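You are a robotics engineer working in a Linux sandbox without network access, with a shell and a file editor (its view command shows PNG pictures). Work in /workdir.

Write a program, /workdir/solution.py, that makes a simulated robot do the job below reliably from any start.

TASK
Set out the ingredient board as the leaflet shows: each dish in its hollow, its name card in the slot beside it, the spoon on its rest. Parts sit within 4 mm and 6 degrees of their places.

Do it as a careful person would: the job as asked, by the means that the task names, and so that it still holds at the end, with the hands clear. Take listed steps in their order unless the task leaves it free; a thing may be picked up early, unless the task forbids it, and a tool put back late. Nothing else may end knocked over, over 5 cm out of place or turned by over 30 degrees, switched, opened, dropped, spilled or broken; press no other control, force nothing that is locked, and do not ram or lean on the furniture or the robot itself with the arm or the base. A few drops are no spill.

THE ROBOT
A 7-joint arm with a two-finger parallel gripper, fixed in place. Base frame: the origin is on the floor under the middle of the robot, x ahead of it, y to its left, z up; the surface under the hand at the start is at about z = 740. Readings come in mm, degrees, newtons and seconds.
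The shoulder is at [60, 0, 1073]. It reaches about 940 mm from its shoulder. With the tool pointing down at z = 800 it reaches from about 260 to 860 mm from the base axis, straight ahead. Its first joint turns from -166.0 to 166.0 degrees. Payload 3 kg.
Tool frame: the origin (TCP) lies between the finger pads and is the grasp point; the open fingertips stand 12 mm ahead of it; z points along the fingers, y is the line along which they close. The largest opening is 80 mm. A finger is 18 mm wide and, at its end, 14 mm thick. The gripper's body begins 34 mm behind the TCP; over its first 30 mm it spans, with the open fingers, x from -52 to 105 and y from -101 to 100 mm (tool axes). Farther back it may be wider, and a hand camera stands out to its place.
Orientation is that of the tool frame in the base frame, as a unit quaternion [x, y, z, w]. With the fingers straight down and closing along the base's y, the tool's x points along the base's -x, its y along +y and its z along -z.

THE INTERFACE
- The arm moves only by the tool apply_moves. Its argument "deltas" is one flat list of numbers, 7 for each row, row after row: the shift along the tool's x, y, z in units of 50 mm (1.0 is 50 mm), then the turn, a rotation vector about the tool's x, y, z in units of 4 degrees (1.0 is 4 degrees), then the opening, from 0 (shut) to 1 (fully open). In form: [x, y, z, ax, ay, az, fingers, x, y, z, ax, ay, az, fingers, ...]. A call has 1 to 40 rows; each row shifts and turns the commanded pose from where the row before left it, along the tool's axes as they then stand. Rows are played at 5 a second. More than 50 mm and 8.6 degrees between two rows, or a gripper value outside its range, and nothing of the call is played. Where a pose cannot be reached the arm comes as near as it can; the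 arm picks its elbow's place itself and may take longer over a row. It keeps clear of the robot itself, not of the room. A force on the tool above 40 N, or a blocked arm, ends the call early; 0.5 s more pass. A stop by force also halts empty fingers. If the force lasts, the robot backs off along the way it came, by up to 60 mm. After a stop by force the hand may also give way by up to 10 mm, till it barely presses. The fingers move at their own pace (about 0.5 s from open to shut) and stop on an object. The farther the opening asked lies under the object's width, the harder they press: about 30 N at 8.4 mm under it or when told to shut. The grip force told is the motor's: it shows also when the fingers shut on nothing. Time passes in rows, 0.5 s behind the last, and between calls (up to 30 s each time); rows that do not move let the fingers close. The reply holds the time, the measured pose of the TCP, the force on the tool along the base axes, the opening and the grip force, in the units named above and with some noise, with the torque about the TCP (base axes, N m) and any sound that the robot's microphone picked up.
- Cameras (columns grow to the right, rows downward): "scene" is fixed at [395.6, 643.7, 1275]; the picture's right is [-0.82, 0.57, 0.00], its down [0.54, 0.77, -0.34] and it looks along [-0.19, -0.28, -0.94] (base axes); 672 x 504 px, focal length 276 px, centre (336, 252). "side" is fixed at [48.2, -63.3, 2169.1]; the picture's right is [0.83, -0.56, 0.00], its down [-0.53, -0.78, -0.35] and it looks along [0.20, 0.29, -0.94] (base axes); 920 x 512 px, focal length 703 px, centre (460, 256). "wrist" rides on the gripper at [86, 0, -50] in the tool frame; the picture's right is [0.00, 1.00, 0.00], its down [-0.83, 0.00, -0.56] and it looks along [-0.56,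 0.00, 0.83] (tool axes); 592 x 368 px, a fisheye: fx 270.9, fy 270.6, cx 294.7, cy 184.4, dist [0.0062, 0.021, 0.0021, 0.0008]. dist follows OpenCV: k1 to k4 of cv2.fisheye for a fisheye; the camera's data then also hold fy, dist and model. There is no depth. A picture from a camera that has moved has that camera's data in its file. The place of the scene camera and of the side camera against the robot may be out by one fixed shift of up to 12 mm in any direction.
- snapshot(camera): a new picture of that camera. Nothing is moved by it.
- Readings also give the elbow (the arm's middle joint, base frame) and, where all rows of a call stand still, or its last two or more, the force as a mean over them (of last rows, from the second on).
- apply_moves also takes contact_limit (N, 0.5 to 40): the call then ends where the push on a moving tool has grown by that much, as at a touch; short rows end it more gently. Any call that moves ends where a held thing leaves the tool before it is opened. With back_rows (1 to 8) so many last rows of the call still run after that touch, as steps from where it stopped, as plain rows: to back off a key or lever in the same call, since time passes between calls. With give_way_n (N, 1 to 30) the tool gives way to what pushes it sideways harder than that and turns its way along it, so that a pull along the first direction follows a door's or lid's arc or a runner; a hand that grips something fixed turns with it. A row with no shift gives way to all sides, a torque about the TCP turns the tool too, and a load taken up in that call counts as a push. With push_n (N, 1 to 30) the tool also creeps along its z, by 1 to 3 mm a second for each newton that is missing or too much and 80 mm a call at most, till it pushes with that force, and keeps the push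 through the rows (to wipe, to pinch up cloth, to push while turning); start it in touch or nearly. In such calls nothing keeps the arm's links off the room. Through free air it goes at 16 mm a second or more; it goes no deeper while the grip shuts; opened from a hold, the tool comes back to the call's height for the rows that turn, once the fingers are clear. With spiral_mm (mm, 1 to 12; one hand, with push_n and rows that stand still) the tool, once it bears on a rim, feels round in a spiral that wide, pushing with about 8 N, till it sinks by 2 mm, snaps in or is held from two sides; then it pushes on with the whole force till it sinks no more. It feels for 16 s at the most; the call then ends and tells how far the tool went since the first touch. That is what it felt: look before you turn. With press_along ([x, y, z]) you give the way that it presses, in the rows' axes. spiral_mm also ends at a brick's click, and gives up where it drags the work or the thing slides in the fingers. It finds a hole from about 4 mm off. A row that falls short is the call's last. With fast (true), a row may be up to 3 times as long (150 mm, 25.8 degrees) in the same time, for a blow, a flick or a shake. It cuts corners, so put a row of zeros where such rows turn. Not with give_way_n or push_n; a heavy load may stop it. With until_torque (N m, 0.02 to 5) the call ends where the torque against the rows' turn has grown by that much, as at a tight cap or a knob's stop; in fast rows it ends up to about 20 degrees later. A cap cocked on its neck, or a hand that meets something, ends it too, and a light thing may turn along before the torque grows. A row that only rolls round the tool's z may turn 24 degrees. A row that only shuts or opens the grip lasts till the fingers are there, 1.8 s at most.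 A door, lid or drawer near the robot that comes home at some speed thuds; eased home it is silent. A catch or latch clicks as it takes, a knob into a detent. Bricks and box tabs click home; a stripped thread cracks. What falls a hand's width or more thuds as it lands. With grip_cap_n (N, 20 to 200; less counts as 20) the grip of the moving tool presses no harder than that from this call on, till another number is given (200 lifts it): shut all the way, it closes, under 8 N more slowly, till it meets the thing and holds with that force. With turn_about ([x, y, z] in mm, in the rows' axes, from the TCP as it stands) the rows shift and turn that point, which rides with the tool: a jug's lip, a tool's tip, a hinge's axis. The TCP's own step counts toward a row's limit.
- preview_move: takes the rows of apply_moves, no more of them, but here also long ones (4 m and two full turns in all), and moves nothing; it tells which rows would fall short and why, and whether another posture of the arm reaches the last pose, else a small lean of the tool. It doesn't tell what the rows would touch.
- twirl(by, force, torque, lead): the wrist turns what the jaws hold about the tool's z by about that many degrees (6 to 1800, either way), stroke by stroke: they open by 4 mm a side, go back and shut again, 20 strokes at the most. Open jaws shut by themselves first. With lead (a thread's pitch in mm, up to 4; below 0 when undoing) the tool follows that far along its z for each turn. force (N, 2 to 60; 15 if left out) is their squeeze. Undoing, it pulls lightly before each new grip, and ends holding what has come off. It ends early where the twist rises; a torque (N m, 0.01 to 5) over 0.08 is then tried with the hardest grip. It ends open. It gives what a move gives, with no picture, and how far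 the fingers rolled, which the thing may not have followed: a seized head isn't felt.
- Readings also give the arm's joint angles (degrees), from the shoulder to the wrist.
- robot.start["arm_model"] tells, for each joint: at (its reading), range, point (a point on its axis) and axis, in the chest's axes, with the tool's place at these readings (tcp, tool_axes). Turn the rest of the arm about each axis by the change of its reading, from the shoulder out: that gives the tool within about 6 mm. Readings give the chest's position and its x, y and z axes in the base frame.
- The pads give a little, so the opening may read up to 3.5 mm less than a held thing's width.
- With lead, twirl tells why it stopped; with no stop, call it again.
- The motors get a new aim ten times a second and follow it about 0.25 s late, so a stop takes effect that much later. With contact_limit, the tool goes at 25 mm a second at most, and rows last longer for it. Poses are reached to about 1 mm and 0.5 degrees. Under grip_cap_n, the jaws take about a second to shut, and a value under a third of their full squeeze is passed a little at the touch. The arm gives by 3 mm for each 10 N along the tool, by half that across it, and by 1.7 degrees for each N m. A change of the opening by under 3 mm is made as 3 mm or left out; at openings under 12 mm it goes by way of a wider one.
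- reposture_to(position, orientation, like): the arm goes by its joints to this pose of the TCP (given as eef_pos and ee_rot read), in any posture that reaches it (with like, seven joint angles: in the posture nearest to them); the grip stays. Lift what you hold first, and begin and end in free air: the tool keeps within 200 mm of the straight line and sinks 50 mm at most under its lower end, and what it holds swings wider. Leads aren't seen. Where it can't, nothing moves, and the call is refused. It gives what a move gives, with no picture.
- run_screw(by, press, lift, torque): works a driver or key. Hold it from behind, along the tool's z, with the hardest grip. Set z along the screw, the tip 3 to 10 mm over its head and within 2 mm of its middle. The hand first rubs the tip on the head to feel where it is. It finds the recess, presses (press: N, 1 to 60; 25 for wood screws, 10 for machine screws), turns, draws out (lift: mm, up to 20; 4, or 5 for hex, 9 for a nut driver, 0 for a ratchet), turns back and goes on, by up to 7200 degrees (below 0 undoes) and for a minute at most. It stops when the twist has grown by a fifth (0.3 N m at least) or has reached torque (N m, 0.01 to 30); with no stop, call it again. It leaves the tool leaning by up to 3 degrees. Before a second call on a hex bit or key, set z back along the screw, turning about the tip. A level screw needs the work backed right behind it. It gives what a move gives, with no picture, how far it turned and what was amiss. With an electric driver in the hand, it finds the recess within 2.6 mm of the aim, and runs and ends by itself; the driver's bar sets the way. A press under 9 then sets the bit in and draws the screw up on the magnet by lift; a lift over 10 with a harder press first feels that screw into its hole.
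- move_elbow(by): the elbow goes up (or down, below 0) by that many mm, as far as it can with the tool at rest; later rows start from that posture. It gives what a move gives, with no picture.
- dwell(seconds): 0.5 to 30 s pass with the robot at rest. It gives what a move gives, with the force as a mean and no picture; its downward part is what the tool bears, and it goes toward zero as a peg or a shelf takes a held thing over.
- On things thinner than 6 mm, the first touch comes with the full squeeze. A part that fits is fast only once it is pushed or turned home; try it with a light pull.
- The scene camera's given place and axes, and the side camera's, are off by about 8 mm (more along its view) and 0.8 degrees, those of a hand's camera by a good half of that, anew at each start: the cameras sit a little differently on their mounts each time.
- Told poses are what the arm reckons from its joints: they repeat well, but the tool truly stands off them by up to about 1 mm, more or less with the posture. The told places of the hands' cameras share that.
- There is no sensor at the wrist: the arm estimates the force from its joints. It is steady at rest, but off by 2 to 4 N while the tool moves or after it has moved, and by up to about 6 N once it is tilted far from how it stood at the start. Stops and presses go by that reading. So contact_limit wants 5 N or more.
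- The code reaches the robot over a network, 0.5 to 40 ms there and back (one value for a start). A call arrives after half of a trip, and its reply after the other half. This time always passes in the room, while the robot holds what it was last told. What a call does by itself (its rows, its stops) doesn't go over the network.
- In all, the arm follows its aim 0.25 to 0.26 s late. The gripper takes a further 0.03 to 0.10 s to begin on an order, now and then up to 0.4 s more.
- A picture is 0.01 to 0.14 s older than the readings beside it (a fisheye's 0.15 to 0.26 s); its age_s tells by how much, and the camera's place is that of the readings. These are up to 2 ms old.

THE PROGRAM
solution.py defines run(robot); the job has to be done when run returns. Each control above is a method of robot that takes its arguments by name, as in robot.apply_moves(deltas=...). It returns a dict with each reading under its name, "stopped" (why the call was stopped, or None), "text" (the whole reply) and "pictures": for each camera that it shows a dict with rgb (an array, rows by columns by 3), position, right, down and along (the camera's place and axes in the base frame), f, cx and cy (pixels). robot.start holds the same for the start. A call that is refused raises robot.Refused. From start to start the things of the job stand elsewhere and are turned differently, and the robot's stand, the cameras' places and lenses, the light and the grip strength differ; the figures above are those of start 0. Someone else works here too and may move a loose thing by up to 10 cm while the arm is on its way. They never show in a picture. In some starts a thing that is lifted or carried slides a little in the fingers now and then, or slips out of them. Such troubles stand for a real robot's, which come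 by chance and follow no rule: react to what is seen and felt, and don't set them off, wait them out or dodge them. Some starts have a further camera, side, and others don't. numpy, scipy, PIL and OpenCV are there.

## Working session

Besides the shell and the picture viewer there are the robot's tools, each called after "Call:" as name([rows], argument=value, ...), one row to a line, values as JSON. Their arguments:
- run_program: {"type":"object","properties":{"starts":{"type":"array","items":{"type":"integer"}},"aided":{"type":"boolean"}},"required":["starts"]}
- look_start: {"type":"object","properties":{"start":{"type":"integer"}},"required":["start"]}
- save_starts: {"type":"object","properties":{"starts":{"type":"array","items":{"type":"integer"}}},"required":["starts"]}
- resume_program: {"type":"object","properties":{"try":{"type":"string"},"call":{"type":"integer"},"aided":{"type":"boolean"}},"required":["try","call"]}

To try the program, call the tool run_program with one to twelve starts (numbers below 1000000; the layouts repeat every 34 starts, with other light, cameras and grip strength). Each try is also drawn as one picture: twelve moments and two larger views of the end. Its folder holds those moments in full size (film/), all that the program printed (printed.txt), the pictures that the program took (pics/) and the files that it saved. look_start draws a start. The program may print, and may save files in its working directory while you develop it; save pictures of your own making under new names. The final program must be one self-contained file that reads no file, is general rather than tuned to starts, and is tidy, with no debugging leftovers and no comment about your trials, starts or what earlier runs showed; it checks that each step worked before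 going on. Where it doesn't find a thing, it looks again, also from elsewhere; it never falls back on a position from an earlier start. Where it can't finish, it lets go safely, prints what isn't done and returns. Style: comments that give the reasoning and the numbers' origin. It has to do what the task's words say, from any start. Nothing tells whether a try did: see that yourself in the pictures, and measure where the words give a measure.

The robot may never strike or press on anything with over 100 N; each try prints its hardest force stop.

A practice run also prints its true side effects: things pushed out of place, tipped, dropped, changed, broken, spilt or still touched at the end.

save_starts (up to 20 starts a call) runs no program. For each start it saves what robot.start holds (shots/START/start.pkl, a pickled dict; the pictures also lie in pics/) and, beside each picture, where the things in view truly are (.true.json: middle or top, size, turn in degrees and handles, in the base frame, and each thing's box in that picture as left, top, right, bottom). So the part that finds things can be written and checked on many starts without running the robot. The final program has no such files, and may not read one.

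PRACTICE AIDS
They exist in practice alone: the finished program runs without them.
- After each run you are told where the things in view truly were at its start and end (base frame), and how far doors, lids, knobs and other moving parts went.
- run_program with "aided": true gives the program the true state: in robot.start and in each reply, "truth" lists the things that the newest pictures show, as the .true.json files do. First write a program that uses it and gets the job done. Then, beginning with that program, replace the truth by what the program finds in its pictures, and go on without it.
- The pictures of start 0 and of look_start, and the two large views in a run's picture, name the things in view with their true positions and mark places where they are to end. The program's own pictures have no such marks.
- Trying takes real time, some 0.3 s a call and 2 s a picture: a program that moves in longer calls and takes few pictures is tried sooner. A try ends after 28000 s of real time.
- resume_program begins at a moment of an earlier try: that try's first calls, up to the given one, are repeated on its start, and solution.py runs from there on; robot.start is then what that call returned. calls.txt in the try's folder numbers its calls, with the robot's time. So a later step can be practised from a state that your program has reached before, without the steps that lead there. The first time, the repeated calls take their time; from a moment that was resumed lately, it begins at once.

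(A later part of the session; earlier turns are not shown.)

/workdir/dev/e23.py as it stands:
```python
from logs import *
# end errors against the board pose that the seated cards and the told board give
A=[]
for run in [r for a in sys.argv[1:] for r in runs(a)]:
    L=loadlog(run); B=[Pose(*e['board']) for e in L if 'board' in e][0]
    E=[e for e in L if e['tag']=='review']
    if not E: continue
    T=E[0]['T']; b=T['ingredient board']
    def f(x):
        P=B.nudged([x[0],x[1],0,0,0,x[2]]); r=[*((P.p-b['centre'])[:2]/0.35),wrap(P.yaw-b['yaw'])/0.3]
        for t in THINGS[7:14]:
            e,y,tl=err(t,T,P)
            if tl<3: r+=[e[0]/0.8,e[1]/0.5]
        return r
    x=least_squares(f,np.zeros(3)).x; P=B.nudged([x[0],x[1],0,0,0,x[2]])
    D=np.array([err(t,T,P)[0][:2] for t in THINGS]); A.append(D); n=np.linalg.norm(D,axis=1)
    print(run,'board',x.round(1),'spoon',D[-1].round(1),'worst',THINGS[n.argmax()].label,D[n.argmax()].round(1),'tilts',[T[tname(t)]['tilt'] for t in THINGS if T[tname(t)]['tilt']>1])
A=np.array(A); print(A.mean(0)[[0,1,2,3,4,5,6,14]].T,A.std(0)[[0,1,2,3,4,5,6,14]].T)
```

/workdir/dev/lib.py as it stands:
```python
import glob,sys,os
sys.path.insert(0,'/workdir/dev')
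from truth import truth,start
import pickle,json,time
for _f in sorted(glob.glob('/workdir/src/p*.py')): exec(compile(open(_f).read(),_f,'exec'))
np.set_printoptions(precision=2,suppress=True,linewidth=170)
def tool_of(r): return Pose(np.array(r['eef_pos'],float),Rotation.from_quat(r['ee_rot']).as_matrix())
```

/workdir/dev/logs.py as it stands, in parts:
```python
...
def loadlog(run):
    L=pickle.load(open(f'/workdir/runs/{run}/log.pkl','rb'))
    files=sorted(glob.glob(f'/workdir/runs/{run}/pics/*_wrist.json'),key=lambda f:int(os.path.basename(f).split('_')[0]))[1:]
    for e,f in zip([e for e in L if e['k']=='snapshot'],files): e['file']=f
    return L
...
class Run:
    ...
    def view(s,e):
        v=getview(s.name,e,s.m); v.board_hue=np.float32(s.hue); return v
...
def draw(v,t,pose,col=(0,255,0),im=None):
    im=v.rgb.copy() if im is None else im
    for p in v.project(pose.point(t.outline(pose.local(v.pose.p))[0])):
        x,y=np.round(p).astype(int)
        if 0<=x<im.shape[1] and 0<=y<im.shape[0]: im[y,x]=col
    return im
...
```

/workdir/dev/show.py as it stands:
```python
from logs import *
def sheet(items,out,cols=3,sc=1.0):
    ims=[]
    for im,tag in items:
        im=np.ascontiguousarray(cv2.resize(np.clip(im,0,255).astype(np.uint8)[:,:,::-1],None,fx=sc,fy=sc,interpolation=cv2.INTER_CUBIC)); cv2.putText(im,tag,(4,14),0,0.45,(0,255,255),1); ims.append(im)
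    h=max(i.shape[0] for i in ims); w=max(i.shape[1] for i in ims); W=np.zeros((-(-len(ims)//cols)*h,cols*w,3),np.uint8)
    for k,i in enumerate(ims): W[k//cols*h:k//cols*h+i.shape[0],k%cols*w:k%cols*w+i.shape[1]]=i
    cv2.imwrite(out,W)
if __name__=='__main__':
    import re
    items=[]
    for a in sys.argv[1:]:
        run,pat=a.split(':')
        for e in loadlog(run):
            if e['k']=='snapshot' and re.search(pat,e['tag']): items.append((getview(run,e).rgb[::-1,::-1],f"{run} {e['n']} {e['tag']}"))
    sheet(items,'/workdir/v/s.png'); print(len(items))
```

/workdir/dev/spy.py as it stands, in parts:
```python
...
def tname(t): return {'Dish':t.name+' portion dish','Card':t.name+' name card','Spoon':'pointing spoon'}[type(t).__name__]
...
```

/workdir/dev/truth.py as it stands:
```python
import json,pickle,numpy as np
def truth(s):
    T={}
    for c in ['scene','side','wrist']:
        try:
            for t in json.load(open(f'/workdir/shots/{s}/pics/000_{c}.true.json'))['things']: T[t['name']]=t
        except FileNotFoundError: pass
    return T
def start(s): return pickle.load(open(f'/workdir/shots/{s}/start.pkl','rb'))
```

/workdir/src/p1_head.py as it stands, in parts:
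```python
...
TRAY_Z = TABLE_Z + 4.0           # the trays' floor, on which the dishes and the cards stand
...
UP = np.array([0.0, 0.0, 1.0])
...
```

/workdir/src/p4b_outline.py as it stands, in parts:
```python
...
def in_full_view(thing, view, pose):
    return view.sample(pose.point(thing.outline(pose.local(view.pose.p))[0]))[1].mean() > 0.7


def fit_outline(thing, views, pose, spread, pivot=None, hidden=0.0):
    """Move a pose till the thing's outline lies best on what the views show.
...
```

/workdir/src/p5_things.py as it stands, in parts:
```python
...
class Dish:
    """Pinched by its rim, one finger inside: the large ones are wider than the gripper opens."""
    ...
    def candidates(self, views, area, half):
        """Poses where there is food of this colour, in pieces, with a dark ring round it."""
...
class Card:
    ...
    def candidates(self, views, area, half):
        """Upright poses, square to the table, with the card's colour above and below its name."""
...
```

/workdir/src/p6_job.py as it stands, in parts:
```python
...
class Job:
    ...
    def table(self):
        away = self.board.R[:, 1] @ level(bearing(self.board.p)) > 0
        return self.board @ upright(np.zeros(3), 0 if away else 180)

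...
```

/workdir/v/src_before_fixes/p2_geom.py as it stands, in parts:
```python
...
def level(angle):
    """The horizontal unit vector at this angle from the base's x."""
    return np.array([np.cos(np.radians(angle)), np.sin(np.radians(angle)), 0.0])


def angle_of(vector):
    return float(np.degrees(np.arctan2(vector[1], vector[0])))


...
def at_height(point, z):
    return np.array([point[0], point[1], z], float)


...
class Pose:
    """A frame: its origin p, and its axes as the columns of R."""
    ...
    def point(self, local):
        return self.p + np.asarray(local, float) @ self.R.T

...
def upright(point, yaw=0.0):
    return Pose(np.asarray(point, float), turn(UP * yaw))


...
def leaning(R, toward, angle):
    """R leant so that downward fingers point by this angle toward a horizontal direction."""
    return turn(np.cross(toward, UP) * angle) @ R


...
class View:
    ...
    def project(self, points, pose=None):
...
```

View /workdir/v/s.png

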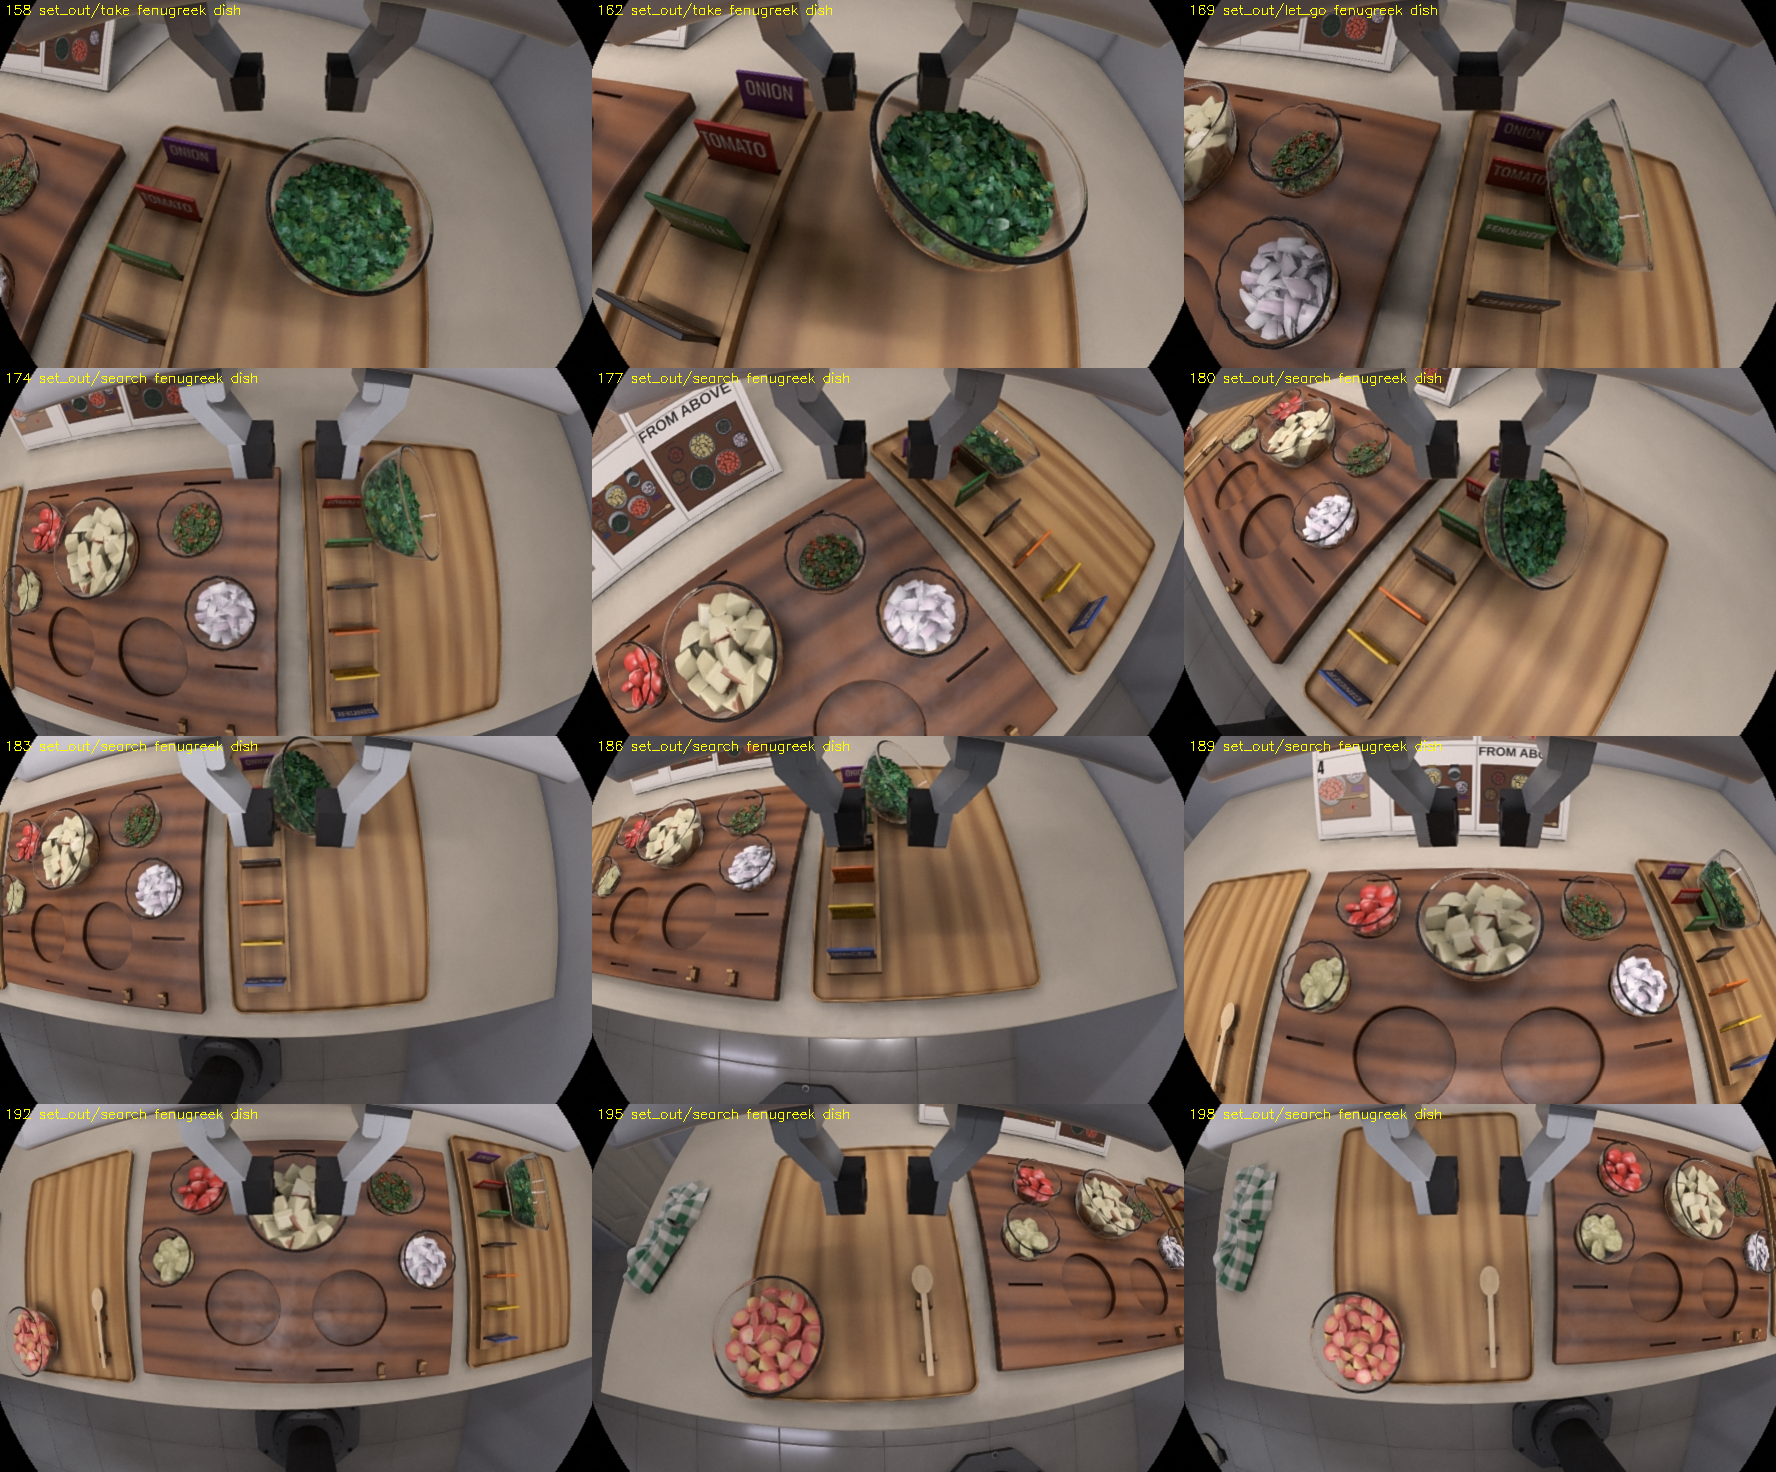

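```bash
cd /workdir/dev; python - <<'E'
from logs import *
L=loadlog('023_start59')
for e in L[155:174]:
    t=e['T']['fenugreek portion dish']
    print(e['n'],e['k'][:6],e['tag'],e['eef_pos'],e['gripper_width'],e['force'],e['clock'],t['centre'],t['tilt'],'fenugreek portion dish' in e['seen'])
print(L[166]['text'])
print(L[172]['T']['fenugreek portion dish'])
for k,v in L[172]['T'].items(): print(k,v['centre'],v['size'] if 'size' in v else '',v['yaw'],v['tilt'])
E
sed -n 160,172p ../runs/023_start59/calls.txt | cut -c1-250
```

```text
156 apply_ set_out/take fenugreek dish [767.9, -349.6, 885.4] 24.1 [2.2, -0.2, 1.2] 223.6 [778.0, -405.0, 771.0] 0 True
157 dwell set_out/take fenugreek dish [768.0, -349.3, 885.4] 24.1 [2.2, -0.1, 1.1] 224.6 [778.0, -405.0, 771.0] 0 True
158 snapsh set_out/take fenugreek dish [768.0, -349.3, 885.4] 24.1 [2.2, -0.1, 1.1] 224.6 [778.0, -405.0, 771.0] 0 True
159 apply_ set_out/take fenugreek dish [768.1, -349.0, 832.0] 24.1 [2.2, -0.3, 0.1] 226.2 [778.0, -405.0, 771.0] 0 True
160 apply_ set_out/take fenugreek dish [769.0, -349.2, 823.4] 24.1 [2.1, -0.4, -0.4] 227.1 [778.0, -405.0, 771.0] 0 True
161 dwell set_out/take fenugreek dish [768.9, -349.2, 823.2] 24.1 [2.2, -0.4, -0.5] 228.1 [778.0, -405.0, 771.0] 0 True
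162 snapsh set_out/take fenugreek dish [768.9, -349.2, 823.2] 24.1 [2.2, -0.4, -0.5] 228.1 [778.0, -405.0, 771.0] 0 True
163 apply_ set_out/take fenugreek dish [768.2, -350.1, 817.4] 24.1 [3.2, 0.1, -2.2] 229.1 [778.0, -405.0, 771.0] 0 True
164 apply_ set_out/take fenugreek dish [768.7, -349.8, 792.5] 24.1 [1.0, -0.5, 0.8] 231.4 [778.0, -405.0, 771.0] 0 True
165 apply_ set_out/take fenugreek dish [768.6, -349.6, 792.5] 2.4 [1.4, 0.5, 0.8] 232.9 [775.0, -405.0, 771.0] 1 True
166 apply_ set_out/take fenugreek dish [768.4, -349.7, 869.8] 2.4 [1.4, -0.9, -1.4] 235.3 [775.0, -405.0, 848.0] 0 True
167 apply_ set_out/put/carry fenugreek dish [723.8, -229.7, 869.9] 0.0 [2.2, -1.3, 2.0] 236.9 [749.0, -327.0, 790.0] 46 True
168 dwell set_out/let_go fenugreek dish [723.9, -229.7, 870.0] 0.0 [2.8, -0.4, 1.7] 237.9 [749.0, -327.0, 790.0] 46 True
169 snapsh set_out/let_go fenugreek dish [723.9, -229.7, 870.0] 0.0 [2.8, -0.4, 1.7] 237.9 [749.0, -327.0, 790.0] 46 True
170 apply_ set_out/let_go fenugreek dish [723.9, -229.7, 870.0] 16.0 [2.8, -0.4, 1.7] 239.2 [749.0, -327.0, 790.0] 46 True
171 apply_ set_out/let_go fenugreek dish [724.0, -229.6, 884.3] 16.0 [3.3, -1.9, -0.6] 240.1 [749.0, -327.0, 790.0] 46 True
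172 apply_ set_out/search fenugreek dish [716.5, -217.8, 960.7] 16.0 [1.8, 1.2, 1.2] 242.1 [749.0, -327.0, 790.0] 46 True
173 dwell set_out/search fenugreek dish [716.5, -217.9, 960.5] 16.0 [1.9, 1.3, 1.1] 243.1 [749.0, -327.0, 790.0] 46 True
174 snapsh set_out/search fenugreek dish [716.5, -217.9, 960.5] 16.0 [1.9, 1.3, 1.1] 243.1 [749.0, -327.0, 790.0] 46 True
clock: 236.9
eef_pos: [723.8, -229.7, 869.9]
ee_rot: [-0.066, 0.994, -0.088, 0.006]
force: [2.2, -1.3, 2.0]
torque: [0.48, -0.06, 0.1]
gripper_width: 0.0
gripper_force: 18.5
joint angles: [-12.1, 38.7, -6.3, 94.2, -7.7, 43.3, -19.1]
elbow: [314.1, -64.0, 1268.0]
joints allow a turn about the tool's z of: [170.0, -210.0]
chest position: [-0.1, -0.1, 1072.9]
chest axes: [[1.0, 0.0, 0.0], [0.0, 1.0, 0.0001], [0.0, -0.0001, 1.0]]
stopped in row 6: the held thing left the tool; the commanded pose is now the measured one
{'name': 'fenugreek portion dish', 'centre': [749.0, -327.0, 790.0], 'size': [120.0, 120.0, 54.0], 'yaw': -105.0, 'tilt': 46, 'foot_top_z': [721.0, 860.0]}
ingredient board [657.0, 24.0, 756.0] [440.0, 330.0, 33.0] -92.0 0
pointing spoon [563.0, 328.0, 754.0] [125.0, 23.0, 6.0] 1.0 0
potato portion dish [715.0, 22.0, 775.0] [120.0, 120.0, 54.0] -84.0 0
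potato name card [578.0, -275.0, 765.0] [46.0, 3.0, 42.0] -89.0 0
tomato portion dish [750.0, 145.0, 769.0] [76.0, 76.0, 42.0] -131.0 0
tomato name card [762.0, -271.0, 765.0] [46.0, 3.0, 42.0] -89.0 0
chilli portion dish [739.0, -105.0, 769.0] [76.0, 76.0, 42.0] -80.0 0
chilli name card [670.0, -275.0, 765.0] [46.0, 3.0, 42.0] -90.0 0
ginger portion dish [660.0, 188.0, 769.0] [76.0, 76.0, 42.0] -38.0 0
ginger name card [532.0, -275.0, 765.0] [46.0, 3.0, 42.0] -89.0 0
onion portion dish [646.0, -141.0, 769.0] [76.0, 76.0, 42.0] -96.0 0
onion name card [808.0, -272.0, 765.0] [46.0, 3.0, 42.0] -89.0 0
fenugreek portion dish [749.0, -327.0, 790.0] [120.0, 120.0, 54.0] -105.0 46
fenugreek name card [716.0, -272.0, 765.0] [46.0, 3.0, 42.0] -89.0 0
carrot portion dish [540.0, 487.0, 771.0] [120.0, 120.0, 54.0] -66.0 0
carrot name card [624.0, -275.0, 765.0] [46.0, 3.0, 42.0] -89.0 0
160 227.1 s apply_moves
161 228.1 s dwell
162 228.1 s snapshot
163 229.1 s apply_moves
164 231.4 s apply_moves
165 232.9 s apply_moves
166 235.3 s apply_moves
167 236.9 s apply_moves
168 237.9 s dwell
169 237.9 s snapshot
170 239.2 s apply_moves
171 240.1 s apply_moves
172 242.1 s apply_moves
```

```bash
cd /workdir; grep -H -E "left the tool|slipped out" runs/*/printed.txt | grep -v "^.*:  stop" | cut -c1-150; echo; grep -H "~~ slide" runs/0{1[3-9],2}*/printed.txt | cut -c1-170; ls runs | wc -l
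```

```text
runs/013_start4/printed.txt:TROUBLE fenugreek dish carry fenugreek dish 154 a move was stopped: stopped in row 6: the held thing left the tool; the co
runs/014_start36/printed.txt:potato dish: a move was stopped: stopped in row 9: the held thing left the tool; the commanded pose is now the measured o
runs/014_start41/printed.txt:tomato card: it slipped out of the fingers
runs/019_start42/printed.txt:potato dish: a move was stopped: stopped in row 8: the held thing left the tool; the commanded pose is now the measured o
runs/021_start49/printed.txt:carrot dish: a move was stopped: stopped in row 6: the held thing left the tool; the commanded pose is now the measured o
runs/023_start55/printed.txt:carrot dish: a move was stopped: stopped in row 5: the held thing left the tool; the commanded pose is now the measured o
runs/023_start59/printed.txt:fenugreek dish: a move was stopped: stopped in row 6: the held thing left the tool; the commanded pose is now the measure
runs/023_start64/printed.txt:potato dish: a move was stopped: stopped in row 8: the held thing left the tool; the commanded pose is now the measured o
runs/023_start66/printed.txt:ginger dish: a move was stopped: stopped in row 9: the held thing left the tool; the commanded pose is now the measured o

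runs/014_start34/printed.txt:  ~~ slide 130 set_out/put/carry potato dish [-0.0, -1.0, 8.0] tilt 1 w 2.2
runs/014_start36/printed.txt:  ~~ slide 129 set_out/put/carry potato dish [-21.0, -29.0, 62.0] tilt 9 w 0.0
runs/014_start37/printed.txt:  ~~ slide 65 set_out/take tomato dish [0.0, -0.0, 14.0] tilt 2 w 3.7
runs/014_start41/printed.txt:  ~~ slide 455 set_out/put/insert tomato card [2.0, -1.0, 3.0] tilt 4 w 2.3
runs/014_start41/printed.txt:  ~~ slide 552 set_out/put/insert/carry tomato card [-30.0, -0.0, 84.0] tilt 2 w 0.0
runs/014_start41/printed.txt:  ~~ slide 553 set_out/put/insert/carry tomato card [-1.0, 8.0, -2.0] tilt 2 w 0.0
runs/014_start41/printed.txt:  ~~ slide 616 set_out/put/insert potato card [-0.0, 0.0, 4.0] tilt 0 w 2.2
runs/014_start41/printed.txt:  ~~ slide 766 set_out/put/insert carrot card [-1.0, 1.0, 4.0] tilt 1 w 2.2
runs/017_start11/printed.txt:  ~~ slide 409 inspect/straighten tomato card [-11.0, -1.0, -65.0] tilt 7 w 0.0
runs/017_start11/printed.txt:  ~~ slide 410 inspect/straighten tomato card [-4.0, 1.0, -14.0] tilt 8 w 0.0
runs/017_start11/printed.txt:  ~~ slide 413 inspect/straighten tomato card [14.0, -0.0, 79.0] tilt 0 w 0.0
runs/017_start11/printed.txt:  ~~ slide 433 inspect/straighten potato card [12.0, -0.0, -66.0] tilt 8 w 0.0
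runs/017_start11/printed.txt:  ~~ slide 434 inspect/straighten potato card [2.0, 1.0, -15.0] tilt 8 w 0.0
runs/017_start11/printed.txt:  ~~ slide 437 inspect/straighten potato card [-14.0, -1.0, 79.0] tilt 0 w 0.0
runs/017_start11/printed.txt:  ~~ slide 457 inspect/straighten chilli card [0.0, -1.0, -6.0] tilt 5 w 0.0
runs/017_start11/printed.txt:  ~~ slide 472 inspect/straighten ginger card [0.0, 0.0, -67.0] tilt 8 w 0.0
runs/017_start11/printed.txt:  ~~ slide 473 inspect/straighten ginger card [1.0, 0.0, -15.0] tilt 7 w 0.0
runs/017_start11/printed.txt:  ~~ slide 476 inspect/straighten ginger card [1.0, 1.0, 81.0] tilt 8 w 0.0
runs/017_start11/printed.txt:  ~~ slide 484 inspect/straighten ginger card [-0.0, -0.0, -68.0] tilt 8 w 0.0
runs/017_start11/printed.txt:  ~~ slide 485 inspect/straighten ginger card [-0.0, 1.0, -14.0] tilt 8 w 0.0
runs/017_start11/printed.txt:  ~~ slide 488 inspect/straighten ginger card [0.0, 1.0, 82.0] tilt 8 w 0.0
runs/017_start11/printed.txt:  ~~ slide 496 inspect/straighten ginger card [-0.0, -0.0, -68.0] tilt 8 w 0.0
runs/017_start11/printed.txt:  ~~ slide 497 inspect/straighten ginger card [0.0, 1.0, -14.0] tilt 8 w 0.0
runs/017_start11/printed.txt:  ~~ slide 500 inspect/straighten ginger card [-0.0, 1.0, 81.0] tilt 8 w 0.0
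runs/017_start11/printed.txt:  ~~ slide 520 inspect/straighten onion card [0.0, 0.0, -68.0] tilt 8 w 0.0
runs/017_start11/printed.txt:  ~~ slide 521 inspect/straighten onion card [-0.0, 1.0, -14.0] tilt 7 w 0.0
runs/017_start11/printed.txt:  ~~ slide 524 inspect/straighten onion card [-1.0, 3.0, 81.0] tilt 8 w 0.0
runs/017_start11/printed.txt:  ~~ slide 532 inspect/straighten onion card [0.0, 0.0, -68.0] tilt 8 w 0.0
runs/017_start11/printed.txt:  ~~ slide 533 inspect/straighten onion card [-0.0, 1.0, -14.0] tilt 8 w 0.0
runs/017_start11/printed.txt:  ~~ slide 536 inspect/straighten onion card [-0.0, 1.0, 82.0] tilt 8 w 0.0
runs/017_start11/printed.txt:  ~~ slide 544 inspect/straighten onion card [0.0, 0.0, -68.0] tilt 8 w 0.0
runs/017_start11/printed.txt:  ~~ slide 545 inspect/straighten onion card [-0.0, 1.0, -14.0] tilt 7 w 0.0
runs/017_start11/printed.txt:  ~~ slide 548 inspect/straighten onion card [-0.0, 2.0, 82.0] tilt 8 w 0.0
runs/017_start11/printed.txt:  ~~ slide 568 inspect/straighten fenugreek card [-1.0, 0.0, -68.0] tilt 8 w 0.0
runs/017_start11/printed.txt:  ~~ slide 569 inspect/straighten fenugreek card [1.0, -0.0, -15.0] tilt 7 w 0.0
runs/017_start11/printed.txt:  ~~ slide 572 inspect/straighten fenugreek card [-0.0, 1.0, 81.0] tilt 8 w 0.0
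runs/017_start11/printed.txt:  ~~ slide 580 inspect/straighten fenugreek card [0.0, 1.0, -67.0] tilt 8 w 0.0
runs/017_start11/printed.txt:  ~~ slide 581 inspect/straighten fenugreek card [-0.0, 0.0, -15.0] tilt 7 w 0.0
runs/017_start11/printed.txt:  ~~ slide 584 inspect/straighten fenugreek card [0.0, 1.0, 81.0] tilt 8 w 0.0
runs/017_start11/printed.txt:  ~~ slide 592 inspect/straighten fenugreek card [0.0, 0.0, -68.0] tilt 8 w 0.0
runs/017_start11/printed.txt:  ~~ slide 593 inspect/straighten fenugreek card [-0.0, 1.0, -15.0] tilt 7 w 0.0
runs/017_start11/printed.txt:  ~~ slide 596 inspect/straighten fenugreek card [-1.0, 2.0, 82.0] tilt 8 w 0.0
runs/017_start11/printed.txt:  ~~ slide 616 inspect/straighten carrot card [-0.0, 1.0, -68.0] tilt 7 w 0.0
runs/017_start11/printed.txt:  ~~ slide 617 inspect/straighten carrot card [0.0, -0.0, -14.0] tilt 7 w 0.0
runs/017_start11/printed.txt:  ~~ slide 620 inspect/straighten carrot card [1.0, 2.0, 82.0] tilt 8 w 0.0
runs/017_start11/printed.txt:  ~~ slide 628 inspect/straighten carrot card [0.0, 0.0, -68.0] tilt 8 w 0.0
runs/017_start11/printed.txt:  ~~ slide 629 inspect/straighten carrot card [-0.0, 0.0, -14.0] tilt 8 w 0.0
runs/017_start11/printed.txt:  ~~ slide 632 inspect/straighten carrot card [1.0, 2.0, 82.0] tilt 8 w 0.0
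runs/017_start11/printed.txt:  ~~ slide 640 inspect/straighten carrot card [-0.0, -0.0, -68.0] tilt 8 w 0.0
runs/017_start11/printed.txt:  ~~ slide 641 inspect/straighten carrot card [-0.0, 1.0, -14.0] tilt 8 w 0.0
runs/017_start11/printed.txt:  ~~ slide 644 inspect/straighten carrot card [-0.0, 1.0, 81.0] tilt 8 w 0.0
runs/017_start11/printed.txt:  ~~ slide 664 inspect/straighten tomato card [-0.0, -0.0, -69.0] tilt 8 w 0.0
runs/017_start11/printed.txt:  ~~ slide 665 inspect/straighten tomato card [1.0, 1.0, -14.0] tilt 7 w 0.0
runs/017_start11/printed.txt:  ~~ slide 668 inspect/straighten tomato card [0.0, 3.0, 81.0] tilt 8 w 0.0
runs/017_start11/printed.txt:  ~~ slide 676 inspect/straighten tomato card [1.0, 1.0, -69.0] tilt 8 w 0.0
runs/017_start11/printed.txt:  ~~ slide 677 inspect/straighten tomato card [-1.0, -0.0, -14.0] tilt 7 w 0.0
runs/017_start11/printed.txt:  ~~ slide 680 inspect/straighten tomato card [0.0, 1.0, 82.0] tilt 8 w 0.0
runs/017_start11/printed.txt:  ~~ slide 688 inspect/straighten tomato card [0.0, 0.0, -67.0] tilt 8 w 0.0
runs/017_start11/printed.txt:  ~~ slide 689 inspect/straighten tomato card [-1.0, 1.0, -15.0] tilt 7 w 0.0
runs/017_start11/printed.txt:  ~~ slide 692 inspect/straighten tomato card [0.0, 0.0, 82.0] tilt 0 w 0.0
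runs/017_start11/printed.txt:  ~~ slide 712 inspect/straighten potato card [11.0, -0.0, -65.0] tilt 8 w 0.0
runs/017_start11/printed.txt:  ~~ slide 713 inspect/straighten potato card [1.0, 0.0, -15.0] tilt 7 w 0.0
runs/017_start11/printed.txt:  ~~ slide 716 inspect/straighten potato card [-13.0, -1.0, 79.0] tilt 0 w 0.0
runs/017_start11/printed.txt:  ~~ slide 736 inspect/straighten chilli card [1.0, -1.0, -9.0] tilt 8 w 0.0
runs/017_start11/printed.txt:  ~~ slide 751 inspect/straighten ginger card [-0.0, -0.0, -68.0] tilt 8 w 0.0
runs/017_start11/printed.txt:  ~~ slide 752 inspect/straighten ginger card [0.0, 0.0, -14.0] tilt 8 w 0.0
runs/017_start11/printed.txt:  ~~ slide 755 inspect/straighten ginger card [0.0, -1.0, 81.0] tilt 0 w 0.0
runs/017_start11/printed.txt:  ~~ slide 799 inspect/straighten carrot card [-0.0, 1.0, -68.0] tilt 8 w 0.0
runs/017_start11/printed.txt:  ~~ slide 800 inspect/straighten carrot card [-0.0, -0.0, -15.0] tilt 7 w 0.0
runs/017_start11/printed.txt:  ~~ slide 803 inspect/straighten carrot card [1.0, 2.0, 82.0] tilt 8 w 0.0
runs/017_start11/printed.txt:  ~~ slide 811 inspect/straighten carrot card [1.0, 1.0, -68.0] tilt 8 w 0.0
runs/017_start11/printed.txt:  ~~ slide 812 inspect/straighten carrot card [-0.0, -0.0, -14.0] tilt 8 w 0.0
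runs/017_start11/printed.txt:  ~~ slide 815 inspect/straighten carrot card [-1.0, -1.0, 82.0] tilt 0 w 0.0
runs/017_start40/printed.txt:  ~~ slide 87 set_out/put/carry ginger dish [-1.0, -1.0, 3.0] tilt 0 w 4.2
runs/017_start40/printed.txt:  ~~ slide 455 inspect/straighten tomato card [1.0, 0.0, -67.0] tilt 5 w 0.0
runs/017_start40/printed.txt:  ~~ slide 456 inspect/straighten tomato card [-0.0, -0.0, -14.0] tilt 6 w 0.0
runs/017_start40/printed.txt:  ~~ slide 459 inspect/straighten tomato card [0.0, -4.0, 80.0] tilt 8 w 0.0
runs/017_start40/printed.txt:  ~~ slide 467 inspect/straighten tomato card [0.0, 0.0, -67.0] tilt 8 w 0.0
runs/017_start40/printed.txt:  ~~ slide 468 inspect/straighten tomato card [-0.0, 0.0, -14.0] tilt 8 w 0.0
runs/017_start40/printed.txt:  ~~ slide 471 inspect/straighten tomato card [-2.0, -3.0, 80.0] tilt 8 w 0.0
runs/017_start40/printed.txt:  ~~ slide 479 inspect/straighten tomato card [0.0, 0.0, -68.0] tilt 8 w 0.0
runs/017_start40/printed.txt:  ~~ slide 480 inspect/straighten tomato card [-0.0, 0.0, -13.0] tilt 8 w 0.0
runs/017_start40/printed.txt:  ~~ slide 483 inspect/straighten tomato card [0.0, -3.0, 80.0] tilt 8 w 0.0
runs/017_start40/printed.txt:  ~~ slide 503 inspect/straighten potato card [0.0, 1.0, -67.0] tilt 6 w 0.0
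runs/017_start40/printed.txt:  ~~ slide 504 inspect/straighten potato card [-0.0, 1.0, -14.0] tilt 7 w 0.0
runs/017_start40/printed.txt:  ~~ slide 507 inspect/straighten potato card [-1.0, -1.0, 80.0] tilt 0 w 0.0
runs/017_start40/printed.txt:  ~~ slide 527 inspect/straighten chilli card [-0.0, 1.0, -68.0] tilt 5 w 0.0
runs/017_start40/printed.txt:  ~~ slide 528 inspect/straighten chilli card [-0.0, 0.0, -13.0] tilt 7 w 0.0
runs/017_start40/printed.txt:  ~~ slide 531 inspect/straighten chilli card [-1.0, -0.0, 80.0] tilt 0 w 0.0
runs/017_start40/printed.txt:  ~~ slide 563 inspect/straighten onion card [0.0, 1.0, -68.0] tilt 7 w 0.0
runs/017_start40/printed.txt:  ~~ slide 564 inspect/straighten onion card [-1.0, 0.0, -13.0] tilt 7 w 0.0
runs/017_start40/printed.txt:  ~~ slide 567 inspect/straighten onion card [0.0, 1.0, 81.0] tilt 8 w 0.0
runs/017_start40/printed.txt:  ~~ slide 575 inspect/straighten onion card [1.0, 0.0, -67.0] tilt 8 w 0.0
runs/017_start40/printed.txt:  ~~ slide 576 inspect/straighten onion card [-1.0, 0.0, -14.0] tilt 7 w 0.0
runs/017_start40/printed.txt:  ~~ slide 579 inspect/straighten onion card [-1.0, 1.0, 81.0] tilt 8 w 0.0
runs/017_start40/printed.txt:  ~~ slide 587 inspect/straighten onion card [-0.0, -0.0, -68.0] tilt 8 w 0.0
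runs/017_start40/printed.txt:  ~~ slide 588 inspect/straighten onion card [-1.0, 1.0, -13.0] tilt 7 w 0.0
runs/017_start40/printed.txt:  ~~ slide 590 inspect/straighten onion card [1.0, 3.0, -0.0] tilt 1 w 0.0
runs/017_start40/printed.txt:  ~~ slide 591 inspect/straighten onion card [-0.0, -0.0, 81.0] tilt 0 w 0.0
runs/017_start40/printed.txt:  ~~ slide 611 inspect/straighten fenugreek card [0.0, 1.0, -67.0] tilt 8 w 0.0
runs/017_start40/printed.txt:  ~~ slide 612 inspect/straighten fenugreek card [-0.0, 1.0, -14.0] tilt 8 w 0.0
runs/017_start40/printed.txt:  ~~ slide 615 inspect/straighten fenugreek card [0.0, 2.0, 81.0] tilt 8 w 0.0
runs/017_start40/printed.txt:  ~~ slide 623 inspect/straighten fenugreek card [-0.0, -1.0, -69.0] tilt 8 w 0.0
runs/017_start40/printed.txt:  ~~ slide 624 inspect/straighten fenugreek card [1.0, 0.0, -13.0] tilt 8 w 0.0
runs/017_start40/printed.txt:  ~~ slide 627 inspect/straighten fenugreek card [1.0, 2.0, 81.0] tilt 8 w 0.0
runs/017_start40/printed.txt:  ~~ slide 635 inspect/straighten fenugreek card [-0.0, -0.0, -68.0] tilt 8 w 0.0
runs/017_start40/printed.txt:  ~~ slide 636 inspect/straighten fenugreek card [0.0, 0.0, -13.0] tilt 8 w 0.0
runs/017_start40/printed.txt:  ~~ slide 639 inspect/straighten fenugreek card [1.0, -2.0, 81.0] tilt 0 w 0.0
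runs/017_start40/printed.txt:  ~~ slide 683 inspect/straighten potato card [0.0, 1.0, -68.0] tilt 8 w 0.0
runs/017_start40/printed.txt:  ~~ slide 684 inspect/straighten potato card [-0.0, 0.0, -13.0] tilt 6 w 0.0
runs/017_start40/printed.txt:  ~~ slide 687 inspect/straighten potato card [0.0, 3.0, 80.0] tilt 8 w 0.0
runs/017_start40/printed.txt:  ~~ slide 695 inspect/straighten potato card [0.0, 0.0, -68.0] tilt 8 w 0.0
runs/017_start40/printed.txt:  ~~ slide 696 inspect/straighten potato card [0.0, 0.0, -13.0] tilt 7 w 0.0
runs/017_start40/printed.txt:  ~~ slide 699 inspect/straighten potato card [0.0, -1.0, 80.0] tilt 0 w 0.0
runs/017_start40/printed.txt:  ~~ slide 719 inspect/straighten chilli card [0.0, -1.0, -68.0] tilt 8 w 0.0
runs/017_start40/printed.txt:  ~~ slide 720 inspect/straighten chilli card [0.0, 1.0, -14.0] tilt 7 w 0.0
runs/017_start40/printed.txt:  ~~ slide 723 inspect/straighten chilli card [-0.0, 3.0, 80.0] tilt 8 w 0.0
runs/017_start40/printed.txt:  ~~ slide 731 inspect/straighten chilli card [1.0, 1.0, -67.0] tilt 8 w 0.0
runs/017_start40/printed.txt:  ~~ slide 732 inspect/straighten chilli card [0.0, 1.0, -13.0] tilt 7 w 0.0
runs/017_start40/printed.txt:  ~~ slide 735 inspect/straighten chilli card [-0.0, 3.0, 80.0] tilt 8 w 0.0
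runs/017_start40/printed.txt:  ~~ slide 743 inspect/straighten chilli card [1.0, 1.0, -68.0] tilt 8 w 0.0
runs/017_start40/printed.txt:  ~~ slide 744 inspect/straighten chilli card [-0.0, 1.0, -13.0] tilt 7 w 0.0
runs/017_start40/printed.txt:  ~~ slide 747 inspect/straighten chilli card [1.0, 1.0, 81.0] tilt 8 w 0.0
runs/017_start40/printed.txt:  ~~ slide 767 inspect/straighten ginger card [1.0, 0.0, -67.0] tilt 8 w 0.0
runs/017_start40/printed.txt:  ~~ slide 768 inspect/straighten ginger card [0.0, 1.0, -14.0] tilt 7 w 0.0
runs/017_start40/printed.txt:  ~~ slide 771 inspect/straighten ginger card [-1.0, 2.0, 81.0] tilt 8 w 0.0
runs/017_start40/printed.txt:  ~~ slide 791 inspect/straighten onion card [0.0, 0.0, -69.0] tilt 8 w 0.0
runs/017_start40/printed.txt:  ~~ slide 792 inspect/straighten onion card [-0.0, 1.0, -14.0] tilt 8 w 0.0
runs/017_start40/printed.txt:  ~~ slide 795 inspect/straighten onion card [0.0, -0.0, 81.0] tilt 0 w 0.0
runs/017_start40/printed.txt:  ~~ slide 815 inspect/straighten fenugreek card [0.0, -1.0, -68.0] tilt 8 w 0.0
runs/017_start40/printed.txt:  ~~ slide 816 inspect/straighten fenugreek card [0.0, -1.0, -14.0] tilt 9 w 0.0
runs/017_start40/printed.txt:  ~~ slide 819 inspect/straighten fenugreek card [0.0, -3.0, 81.0] tilt 8 w 0.0
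runs/017_start40/printed.txt:  ~~ slide 827 inspect/straighten fenugreek card [0.0, -0.0, -67.0] tilt 8 w 0.0
runs/017_start40/printed.txt:  ~~ slide 828 inspect/straighten fenugreek card [0.0, -1.0, -15.0] tilt 9 w 0.0
runs/017_start40/printed.txt:  ~~ slide 831 inspect/straighten fenugreek card [-1.0, 0.0, 81.0] tilt 0 w 0.0
runs/017_start40/printed.txt:  ~~ slide 851 inspect/straighten carrot card [-0.0, 0.0, -69.0] tilt 8 w 0.0
runs/017_start40/printed.txt:  ~~ slide 852 inspect/straighten carrot card [-1.0, 0.0, -13.0] tilt 8 w 0.0
runs/017_start40/printed.txt:  ~~ slide 855 inspect/straighten carrot card [1.0, 1.0, 81.0] tilt 8 w 0.0
runs/017_start41/printed.txt:  ~~ slide 66 set_out/put/carry chilli dish [-0.0, -1.0, 4.0] tilt 1 w 4.3
runs/017_start41/printed.txt:  ~~ slide 261 set_out/put/carry potato card [-1.0, 0.0, 3.0] tilt 0 w 2.2
runs/017_start41/printed.txt:  ~~ slide 390 set_out/inspect/straighten carrot card [0.0, 0.0, -68.0] tilt 8 w 0.0
runs/017_start41/printed.txt:  ~~ slide 391 set_out/inspect/straighten carrot card [-0.0, 1.0, -16.0] tilt 9 w 0.0
runs/017_start41/printed.txt:  ~~ slide 394 set_out/inspect/straighten carrot card [-0.0, -2.0, 81.0] tilt 8 w 0.0
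runs/017_start41/printed.txt:  ~~ slide 402 set_out/inspect/straighten carrot card [1.0, -0.0, -68.0] tilt 8 w 0.0
runs/017_start41/printed.txt:  ~~ slide 403 set_out/inspect/straighten carrot card [0.0, 1.0, -15.0] tilt 9 w 0.0
runs/017_start41/printed.txt:  ~~ slide 406 set_out/inspect/straighten carrot card [-0.0, -2.0, 82.0] tilt 8 w 0.0
runs/017_start41/printed.txt:  ~~ slide 414 set_out/inspect/straighten carrot card [-0.0, 0.0, -68.0] tilt 8 w 0.0
runs/017_start41/printed.txt:  ~~ slide 415 set_out/inspect/straighten carrot card [-0.0, 0.0, -15.0] tilt 8 w 0.0
runs/017_start41/printed.txt:  ~~ slide 418 set_out/inspect/straighten carrot card [0.0, -4.0, 82.0] tilt 8 w 0.0
runs/019_start42/printed.txt:  ~~ slide 170 set_out/take potato dish [-1.0, 26.0, 74.0] tilt 0 w 0.0
runs/021_start44/printed.txt:  ~~ slide 152 set_out/put/carry carrot dish [0.0, -1.0, 4.0] tilt 1 w 2.6
runs/021_start46/printed.txt:  ~~ slide 218 set_out/put/carry chilli card [0.0, 0.0, 5.0] tilt 0 w 2.1
runs/021_start47/printed.txt:  ~~ slide 224 set_out/put/carry potato card [-0.0, 0.0, 5.0] tilt 0 w 2.0
runs/021_start47/printed.txt:  ~~ slide 352 set_out/put/insert fenugreek card [0.0, 1.0, 3.0] tilt 3 w 2.0
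runs/021_start49/printed.txt:  ~~ slide 166 set_out/take carrot dish [-1.0, 14.0, 51.0] tilt 0 w 0.0
runs/022_start52/printed.txt:  ~~ slide 270 set_out/put/carry ginger card [-0.0, 0.0, 5.0] tilt 0 w 2.4
runs/022_start53/printed.txt:  ~~ slide 191 set_out/take tomato card [1.0, -0.0, 5.0] tilt 1 w 2.2
runs/022_start53/printed.txt:  ~~ slide 192 set_out/put/carry tomato card [0.0, 1.0, 3.0] tilt 1 w 2.0
runs/022_start53/printed.txt:  ~~ slide 305 set_out/put/carry onion card [0.0, 0.0, 5.0] tilt 1 w 2.0
runs/022_start56/printed.txt:  ~~ slide 171 set_out/put/carry carrot dish [1.0, -1.0, 6.0] tilt 2 w 2.2
runs/022_start57/printed.txt:  ~~ slide 171 set_out/put/carry carrot dish [1.0, 0.0, 6.0] tilt 2 w 2.2
runs/022_start57/printed.txt:  ~~ slide 221 set_out/put/insert chilli card [-0.0, -0.0, 4.0] tilt 0 w 2.2
runs/022_start57/printed.txt:  ~~ slide 244 set_out/put/carry potato card [-0.0, -1.0, 4.0] tilt 0 w 1.9
runs/023_start55/printed.txt:  ~~ slide 150 set_out/put/carry carrot dish [-45.0, 115.0, 53.0] tilt 8 w 0.0
runs/023_start55/printed.txt:  ~~ slide 320 set_out/put/carry ginger card [-0.0, -1.0, 3.0] tilt 0 w 2.3
runs/023_start55/printed.txt:  ~~ slide 355 set_out/put/carry carrot card [-1.0, 0.0, 4.0] tilt 0 w 2.3
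runs/023_start59/printed.txt:  ~~ slide 167 set_out/put/carry fenugreek dish [-13.0, -33.0, 65.0] tilt 46 w 0.0
runs/023_start61/printed.txt:  ~~ slide 349 set_out/take carrot card [-3.0, 0.0, 6.0] tilt 10 w 2.3
runs/023_start64/printed.txt:  ~~ slide 128 set_out/take potato dish [-1.0, 52.0, 61.0] tilt 10 w 0.0
runs/023_start64/printed.txt:  ~~ slide 293 set_out/put/carry onion card [-0.0, 0.0, 3.0] tilt 0 w 2.3
runs/023_start65/printed.txt:  ~~ slide 192 set_out/put/carry tomato card [0.0, 0.0, 6.0] tilt 0 w 2.2
runs/023_start65/printed.txt:  ~~ slide 270 set_out/put/carry ginger card [-1.0, 0.0, 5.0] tilt 0 w 2.2
runs/023_start66/printed.txt:  ~~ slide 44 set_out/take ginger dish [-1.0, 44.0, 70.0] tilt 0 w 0.0
runs/023_start66/printed.txt:  ~~ slide 310 set_out/put/carry onion card [0.0, -1.0, 4.0] tilt 0 w 2.5
runs/023_start66/printed.txt:  ~~ slide 329 set_out/put/insert onion card [0.0, -0.0, 5.0] tilt 0 w 2.5
runs/023_start67/printed.txt:  ~~ slide 217 set_out/take chilli card [-0.0, -0.0, 5.0] tilt 0 w 2.2
runs/023_start67/printed.txt:  ~~ slide 278 set_out/take ginger card [0.0, 1.0, 3.0] tilt 1 w 2.2
58
```

```bash
cd /workdir/dev; cat lib.py; cat ../build.sh; python e23.py 022 023
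```

```text
import glob,sys,os
sys.path.insert(0,'/workdir/dev')
from truth import truth,start
import pickle,json,time
for _f in sorted(glob.glob('/workdir/src/p*.py')): exec(compile(open(_f).read(),_f,'exec'))
np.set_printoptions(precision=2,suppress=True,linewidth=170)
def tool_of(r): return Pose(np.array(r['eef_pos'],float),Rotation.from_quat(r['ee_rot']).as_matrix())
#!/bin/sh
# usage: build.sh [extra dev files]
cd /workdir && cat src/p*.py "$@" > solution.py && python -m py_compile solution.py && wc -l solution.py
022_start50 board [ 0.8 -0.5 -0.1] spoon [ 0.2 -0.4] worst tomato dish [-2.2 -0.6] tilts []
022_start51 board [-0.3  0.3 -0. ] spoon [ 0.7 -1.3] worst fenugreek dish [ 1.6 -1. ] tilts []
022_start52 board [-0.2 -0.2  0. ] spoon [ 0.7 -0.4] worst potato dish [ 1.3 -1.2] tilts []
022_start53 board [0.1 0.1 0.1] spoon [-0.2 -1.6] worst fenugreek dish [-0.8  2. ] tilts []
022_start54 board [ 0.1 -0.7 -0. ] spoon [-1.2  0.8] worst onion dish [0.6 1.9] tilts []
022_start55 board [ 7.5 26.1 18.6] spoon [-69.4 -63.6] worst onion card [136.3 122.8] tilts []
022_start56 board [-0.9 -0.2  0.1] spoon [2.8 1. ] worst spoon [2.8 1. ] tilts []
022_start57 board [ 0.1  1.2 -0.2] spoon [-0.5 -0.8] worst tomato dish [-0.6 -1.7] tilts []
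023_start55 board [0.3 0.8 0. ] spoon [ 0.5 -0.6] worst ginger dish [-0.6 -2. ] tilts []
023_start58 board [-0.5  0.1  0.1] spoon [0.7 1.3] worst carrot dish [-0.  -1.8] tilts []
023_start59 board [26.2 18.4 17.3] spoon [-81.5 -48.1] worst tomato card [ 402.4 -132. ] tilts [34, 5]
023_start60 board [1.1 0.3 0.1] spoon [-2.   1.6] worst spoon [-2.   1.6] tilts [2]
023_start61 board [-0.5  0.1 -0. ] spoon [-0.6  1.2] worst carrot dish [1.9 0.3] tilts [2]
023_start62 board [ 0.9  0.3 -0. ] spoon [-0.8 -0.6] worst potato card [-1.9 -0.5] tilts []
023_start64 board [ 1.2 -1.3  0.2] spoon [-2.9  0.7] worst spoon [-2.9  0.7] tilts []
023_start65 board [-0.2  0.1  0. ] spoon [-3.  -0.4] worst spoon [-3.  -0.4] tilts []
023_start66 board [0.3 0.6 0. ] spoon [-0.4 -0.9] worst fenugreek dish [-0.9 -1.4] tilts [3, 2]
023_start67 board [ 1.1  0.2 -0. ] spoon [-2.9 -0.1] worst spoon [-2.9 -0.1] tilts [2]
[[ 0.82 -0.59  0.27 -1.79 -3.47 20.6  -5.5  -8.87]
 [ 1.61 -2.06 -7.08  3.86 -7.05  3.61 -3.51 -6.23]] [[ 4.78  3.49  2.82  5.82 10.41 95.31 15.28 23.67]
 [ 6.46  6.57 18.52 11.19 21.23 13.58 10.78 17.76]]
```

```bash
cd /workdir/dev; cat > e40.py <<'E'
from show import *
run='023_start59'; R=Run(run); t=Dish('fenugreek')
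ids=[int(a) for a in sys.argv[1:]] or [174,177,180]
E=[e for e in R.snaps if e['n'] in ids]; V=[R.view(e) for e in E]
q=E[0]['T'][tname(t)]; c=np.array(q['centre'])
area=upright(at_height(c+[30,20,0],TRAY_Z),R.table.yaw)
for g in t.candidates(V,area,(200,200)): print('cand',g.p)
res=[]
t0=time.time()
for tilt in (0,20,40,60):
  for d in range(0,360,45 if tilt else 360):
    pose=Pose(c,leaning(np.eye(3),level(d),-tilt))@upright(-UP*t.height/2)
    s=fit_outline(t,V,pose,(6,6,6,12,12,0),pose@upright(UP*t.height/2))
    res.append((s.support,tilt,d,s))
print(time.time()-t0)
res.sort(key=lambda r:-r[0])
for r in res[:8]:
    s=r[3]; print(round(r[0],2),r[1],r[2],'share',round(s.share,2),(s.pose.point(UP*t.height/2)-c).round(1),round(s.pose.tilt),round(angle_of(s.pose.R[:,2])))
s=res[0][3]; items=[]
for e in R.snaps:
    if 168<e['n']<230:
        v=R.view(e); p=v.project(c[None])[0]
        if not in_full_view(t,v,s.pose): continue
        f=fit_outline(t,[v],s.pose,(1,1,1,0,0,0))
        im=draw(v,t,s.pose); im=np.pad(im,((100,100),(100,100),(0,0))); x,y=np.round(p).astype(int)+100
        items.append((im[y-100:y+100,x-100:x+100][::-1,::-1],f"{e['n']} {f.support:.2f}"))
sheet(items,'/workdir/v/s.png',5,1.6)
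E
python e40.py
```

```text
cand [ 760.73 -326.3   744.  ]
cand [ 734.37 -105.1   744.  ]
cand [ 747.35 -220.7   744.  ]
1.7097702026367188
0.25 40 270 share 0.76 [-1.2 -1.4  1. ] 46 -90
0.24 60 270 share 0.76 [-1.1 -1.6  0.7] 46 -90
0.12 20 225 share 0.78 [ 1.5 -6.6  1.2] 26 -135
0.11 40 225 share 0.79 [ 1.2 -5.3  3.3] 29 -134
0.11 20 270 share 0.7 [-1.5  3.   2.4] 10 -138
0.1 0 0 share 0.7 [-1.9  2.7  3.2] 8 -114
0.1 20 315 share 0.69 [-1.8  1.4  5.3] 11 -69
0.1 20 45 share 0.67 [-2.8  7.8  5.1] 21 83
```

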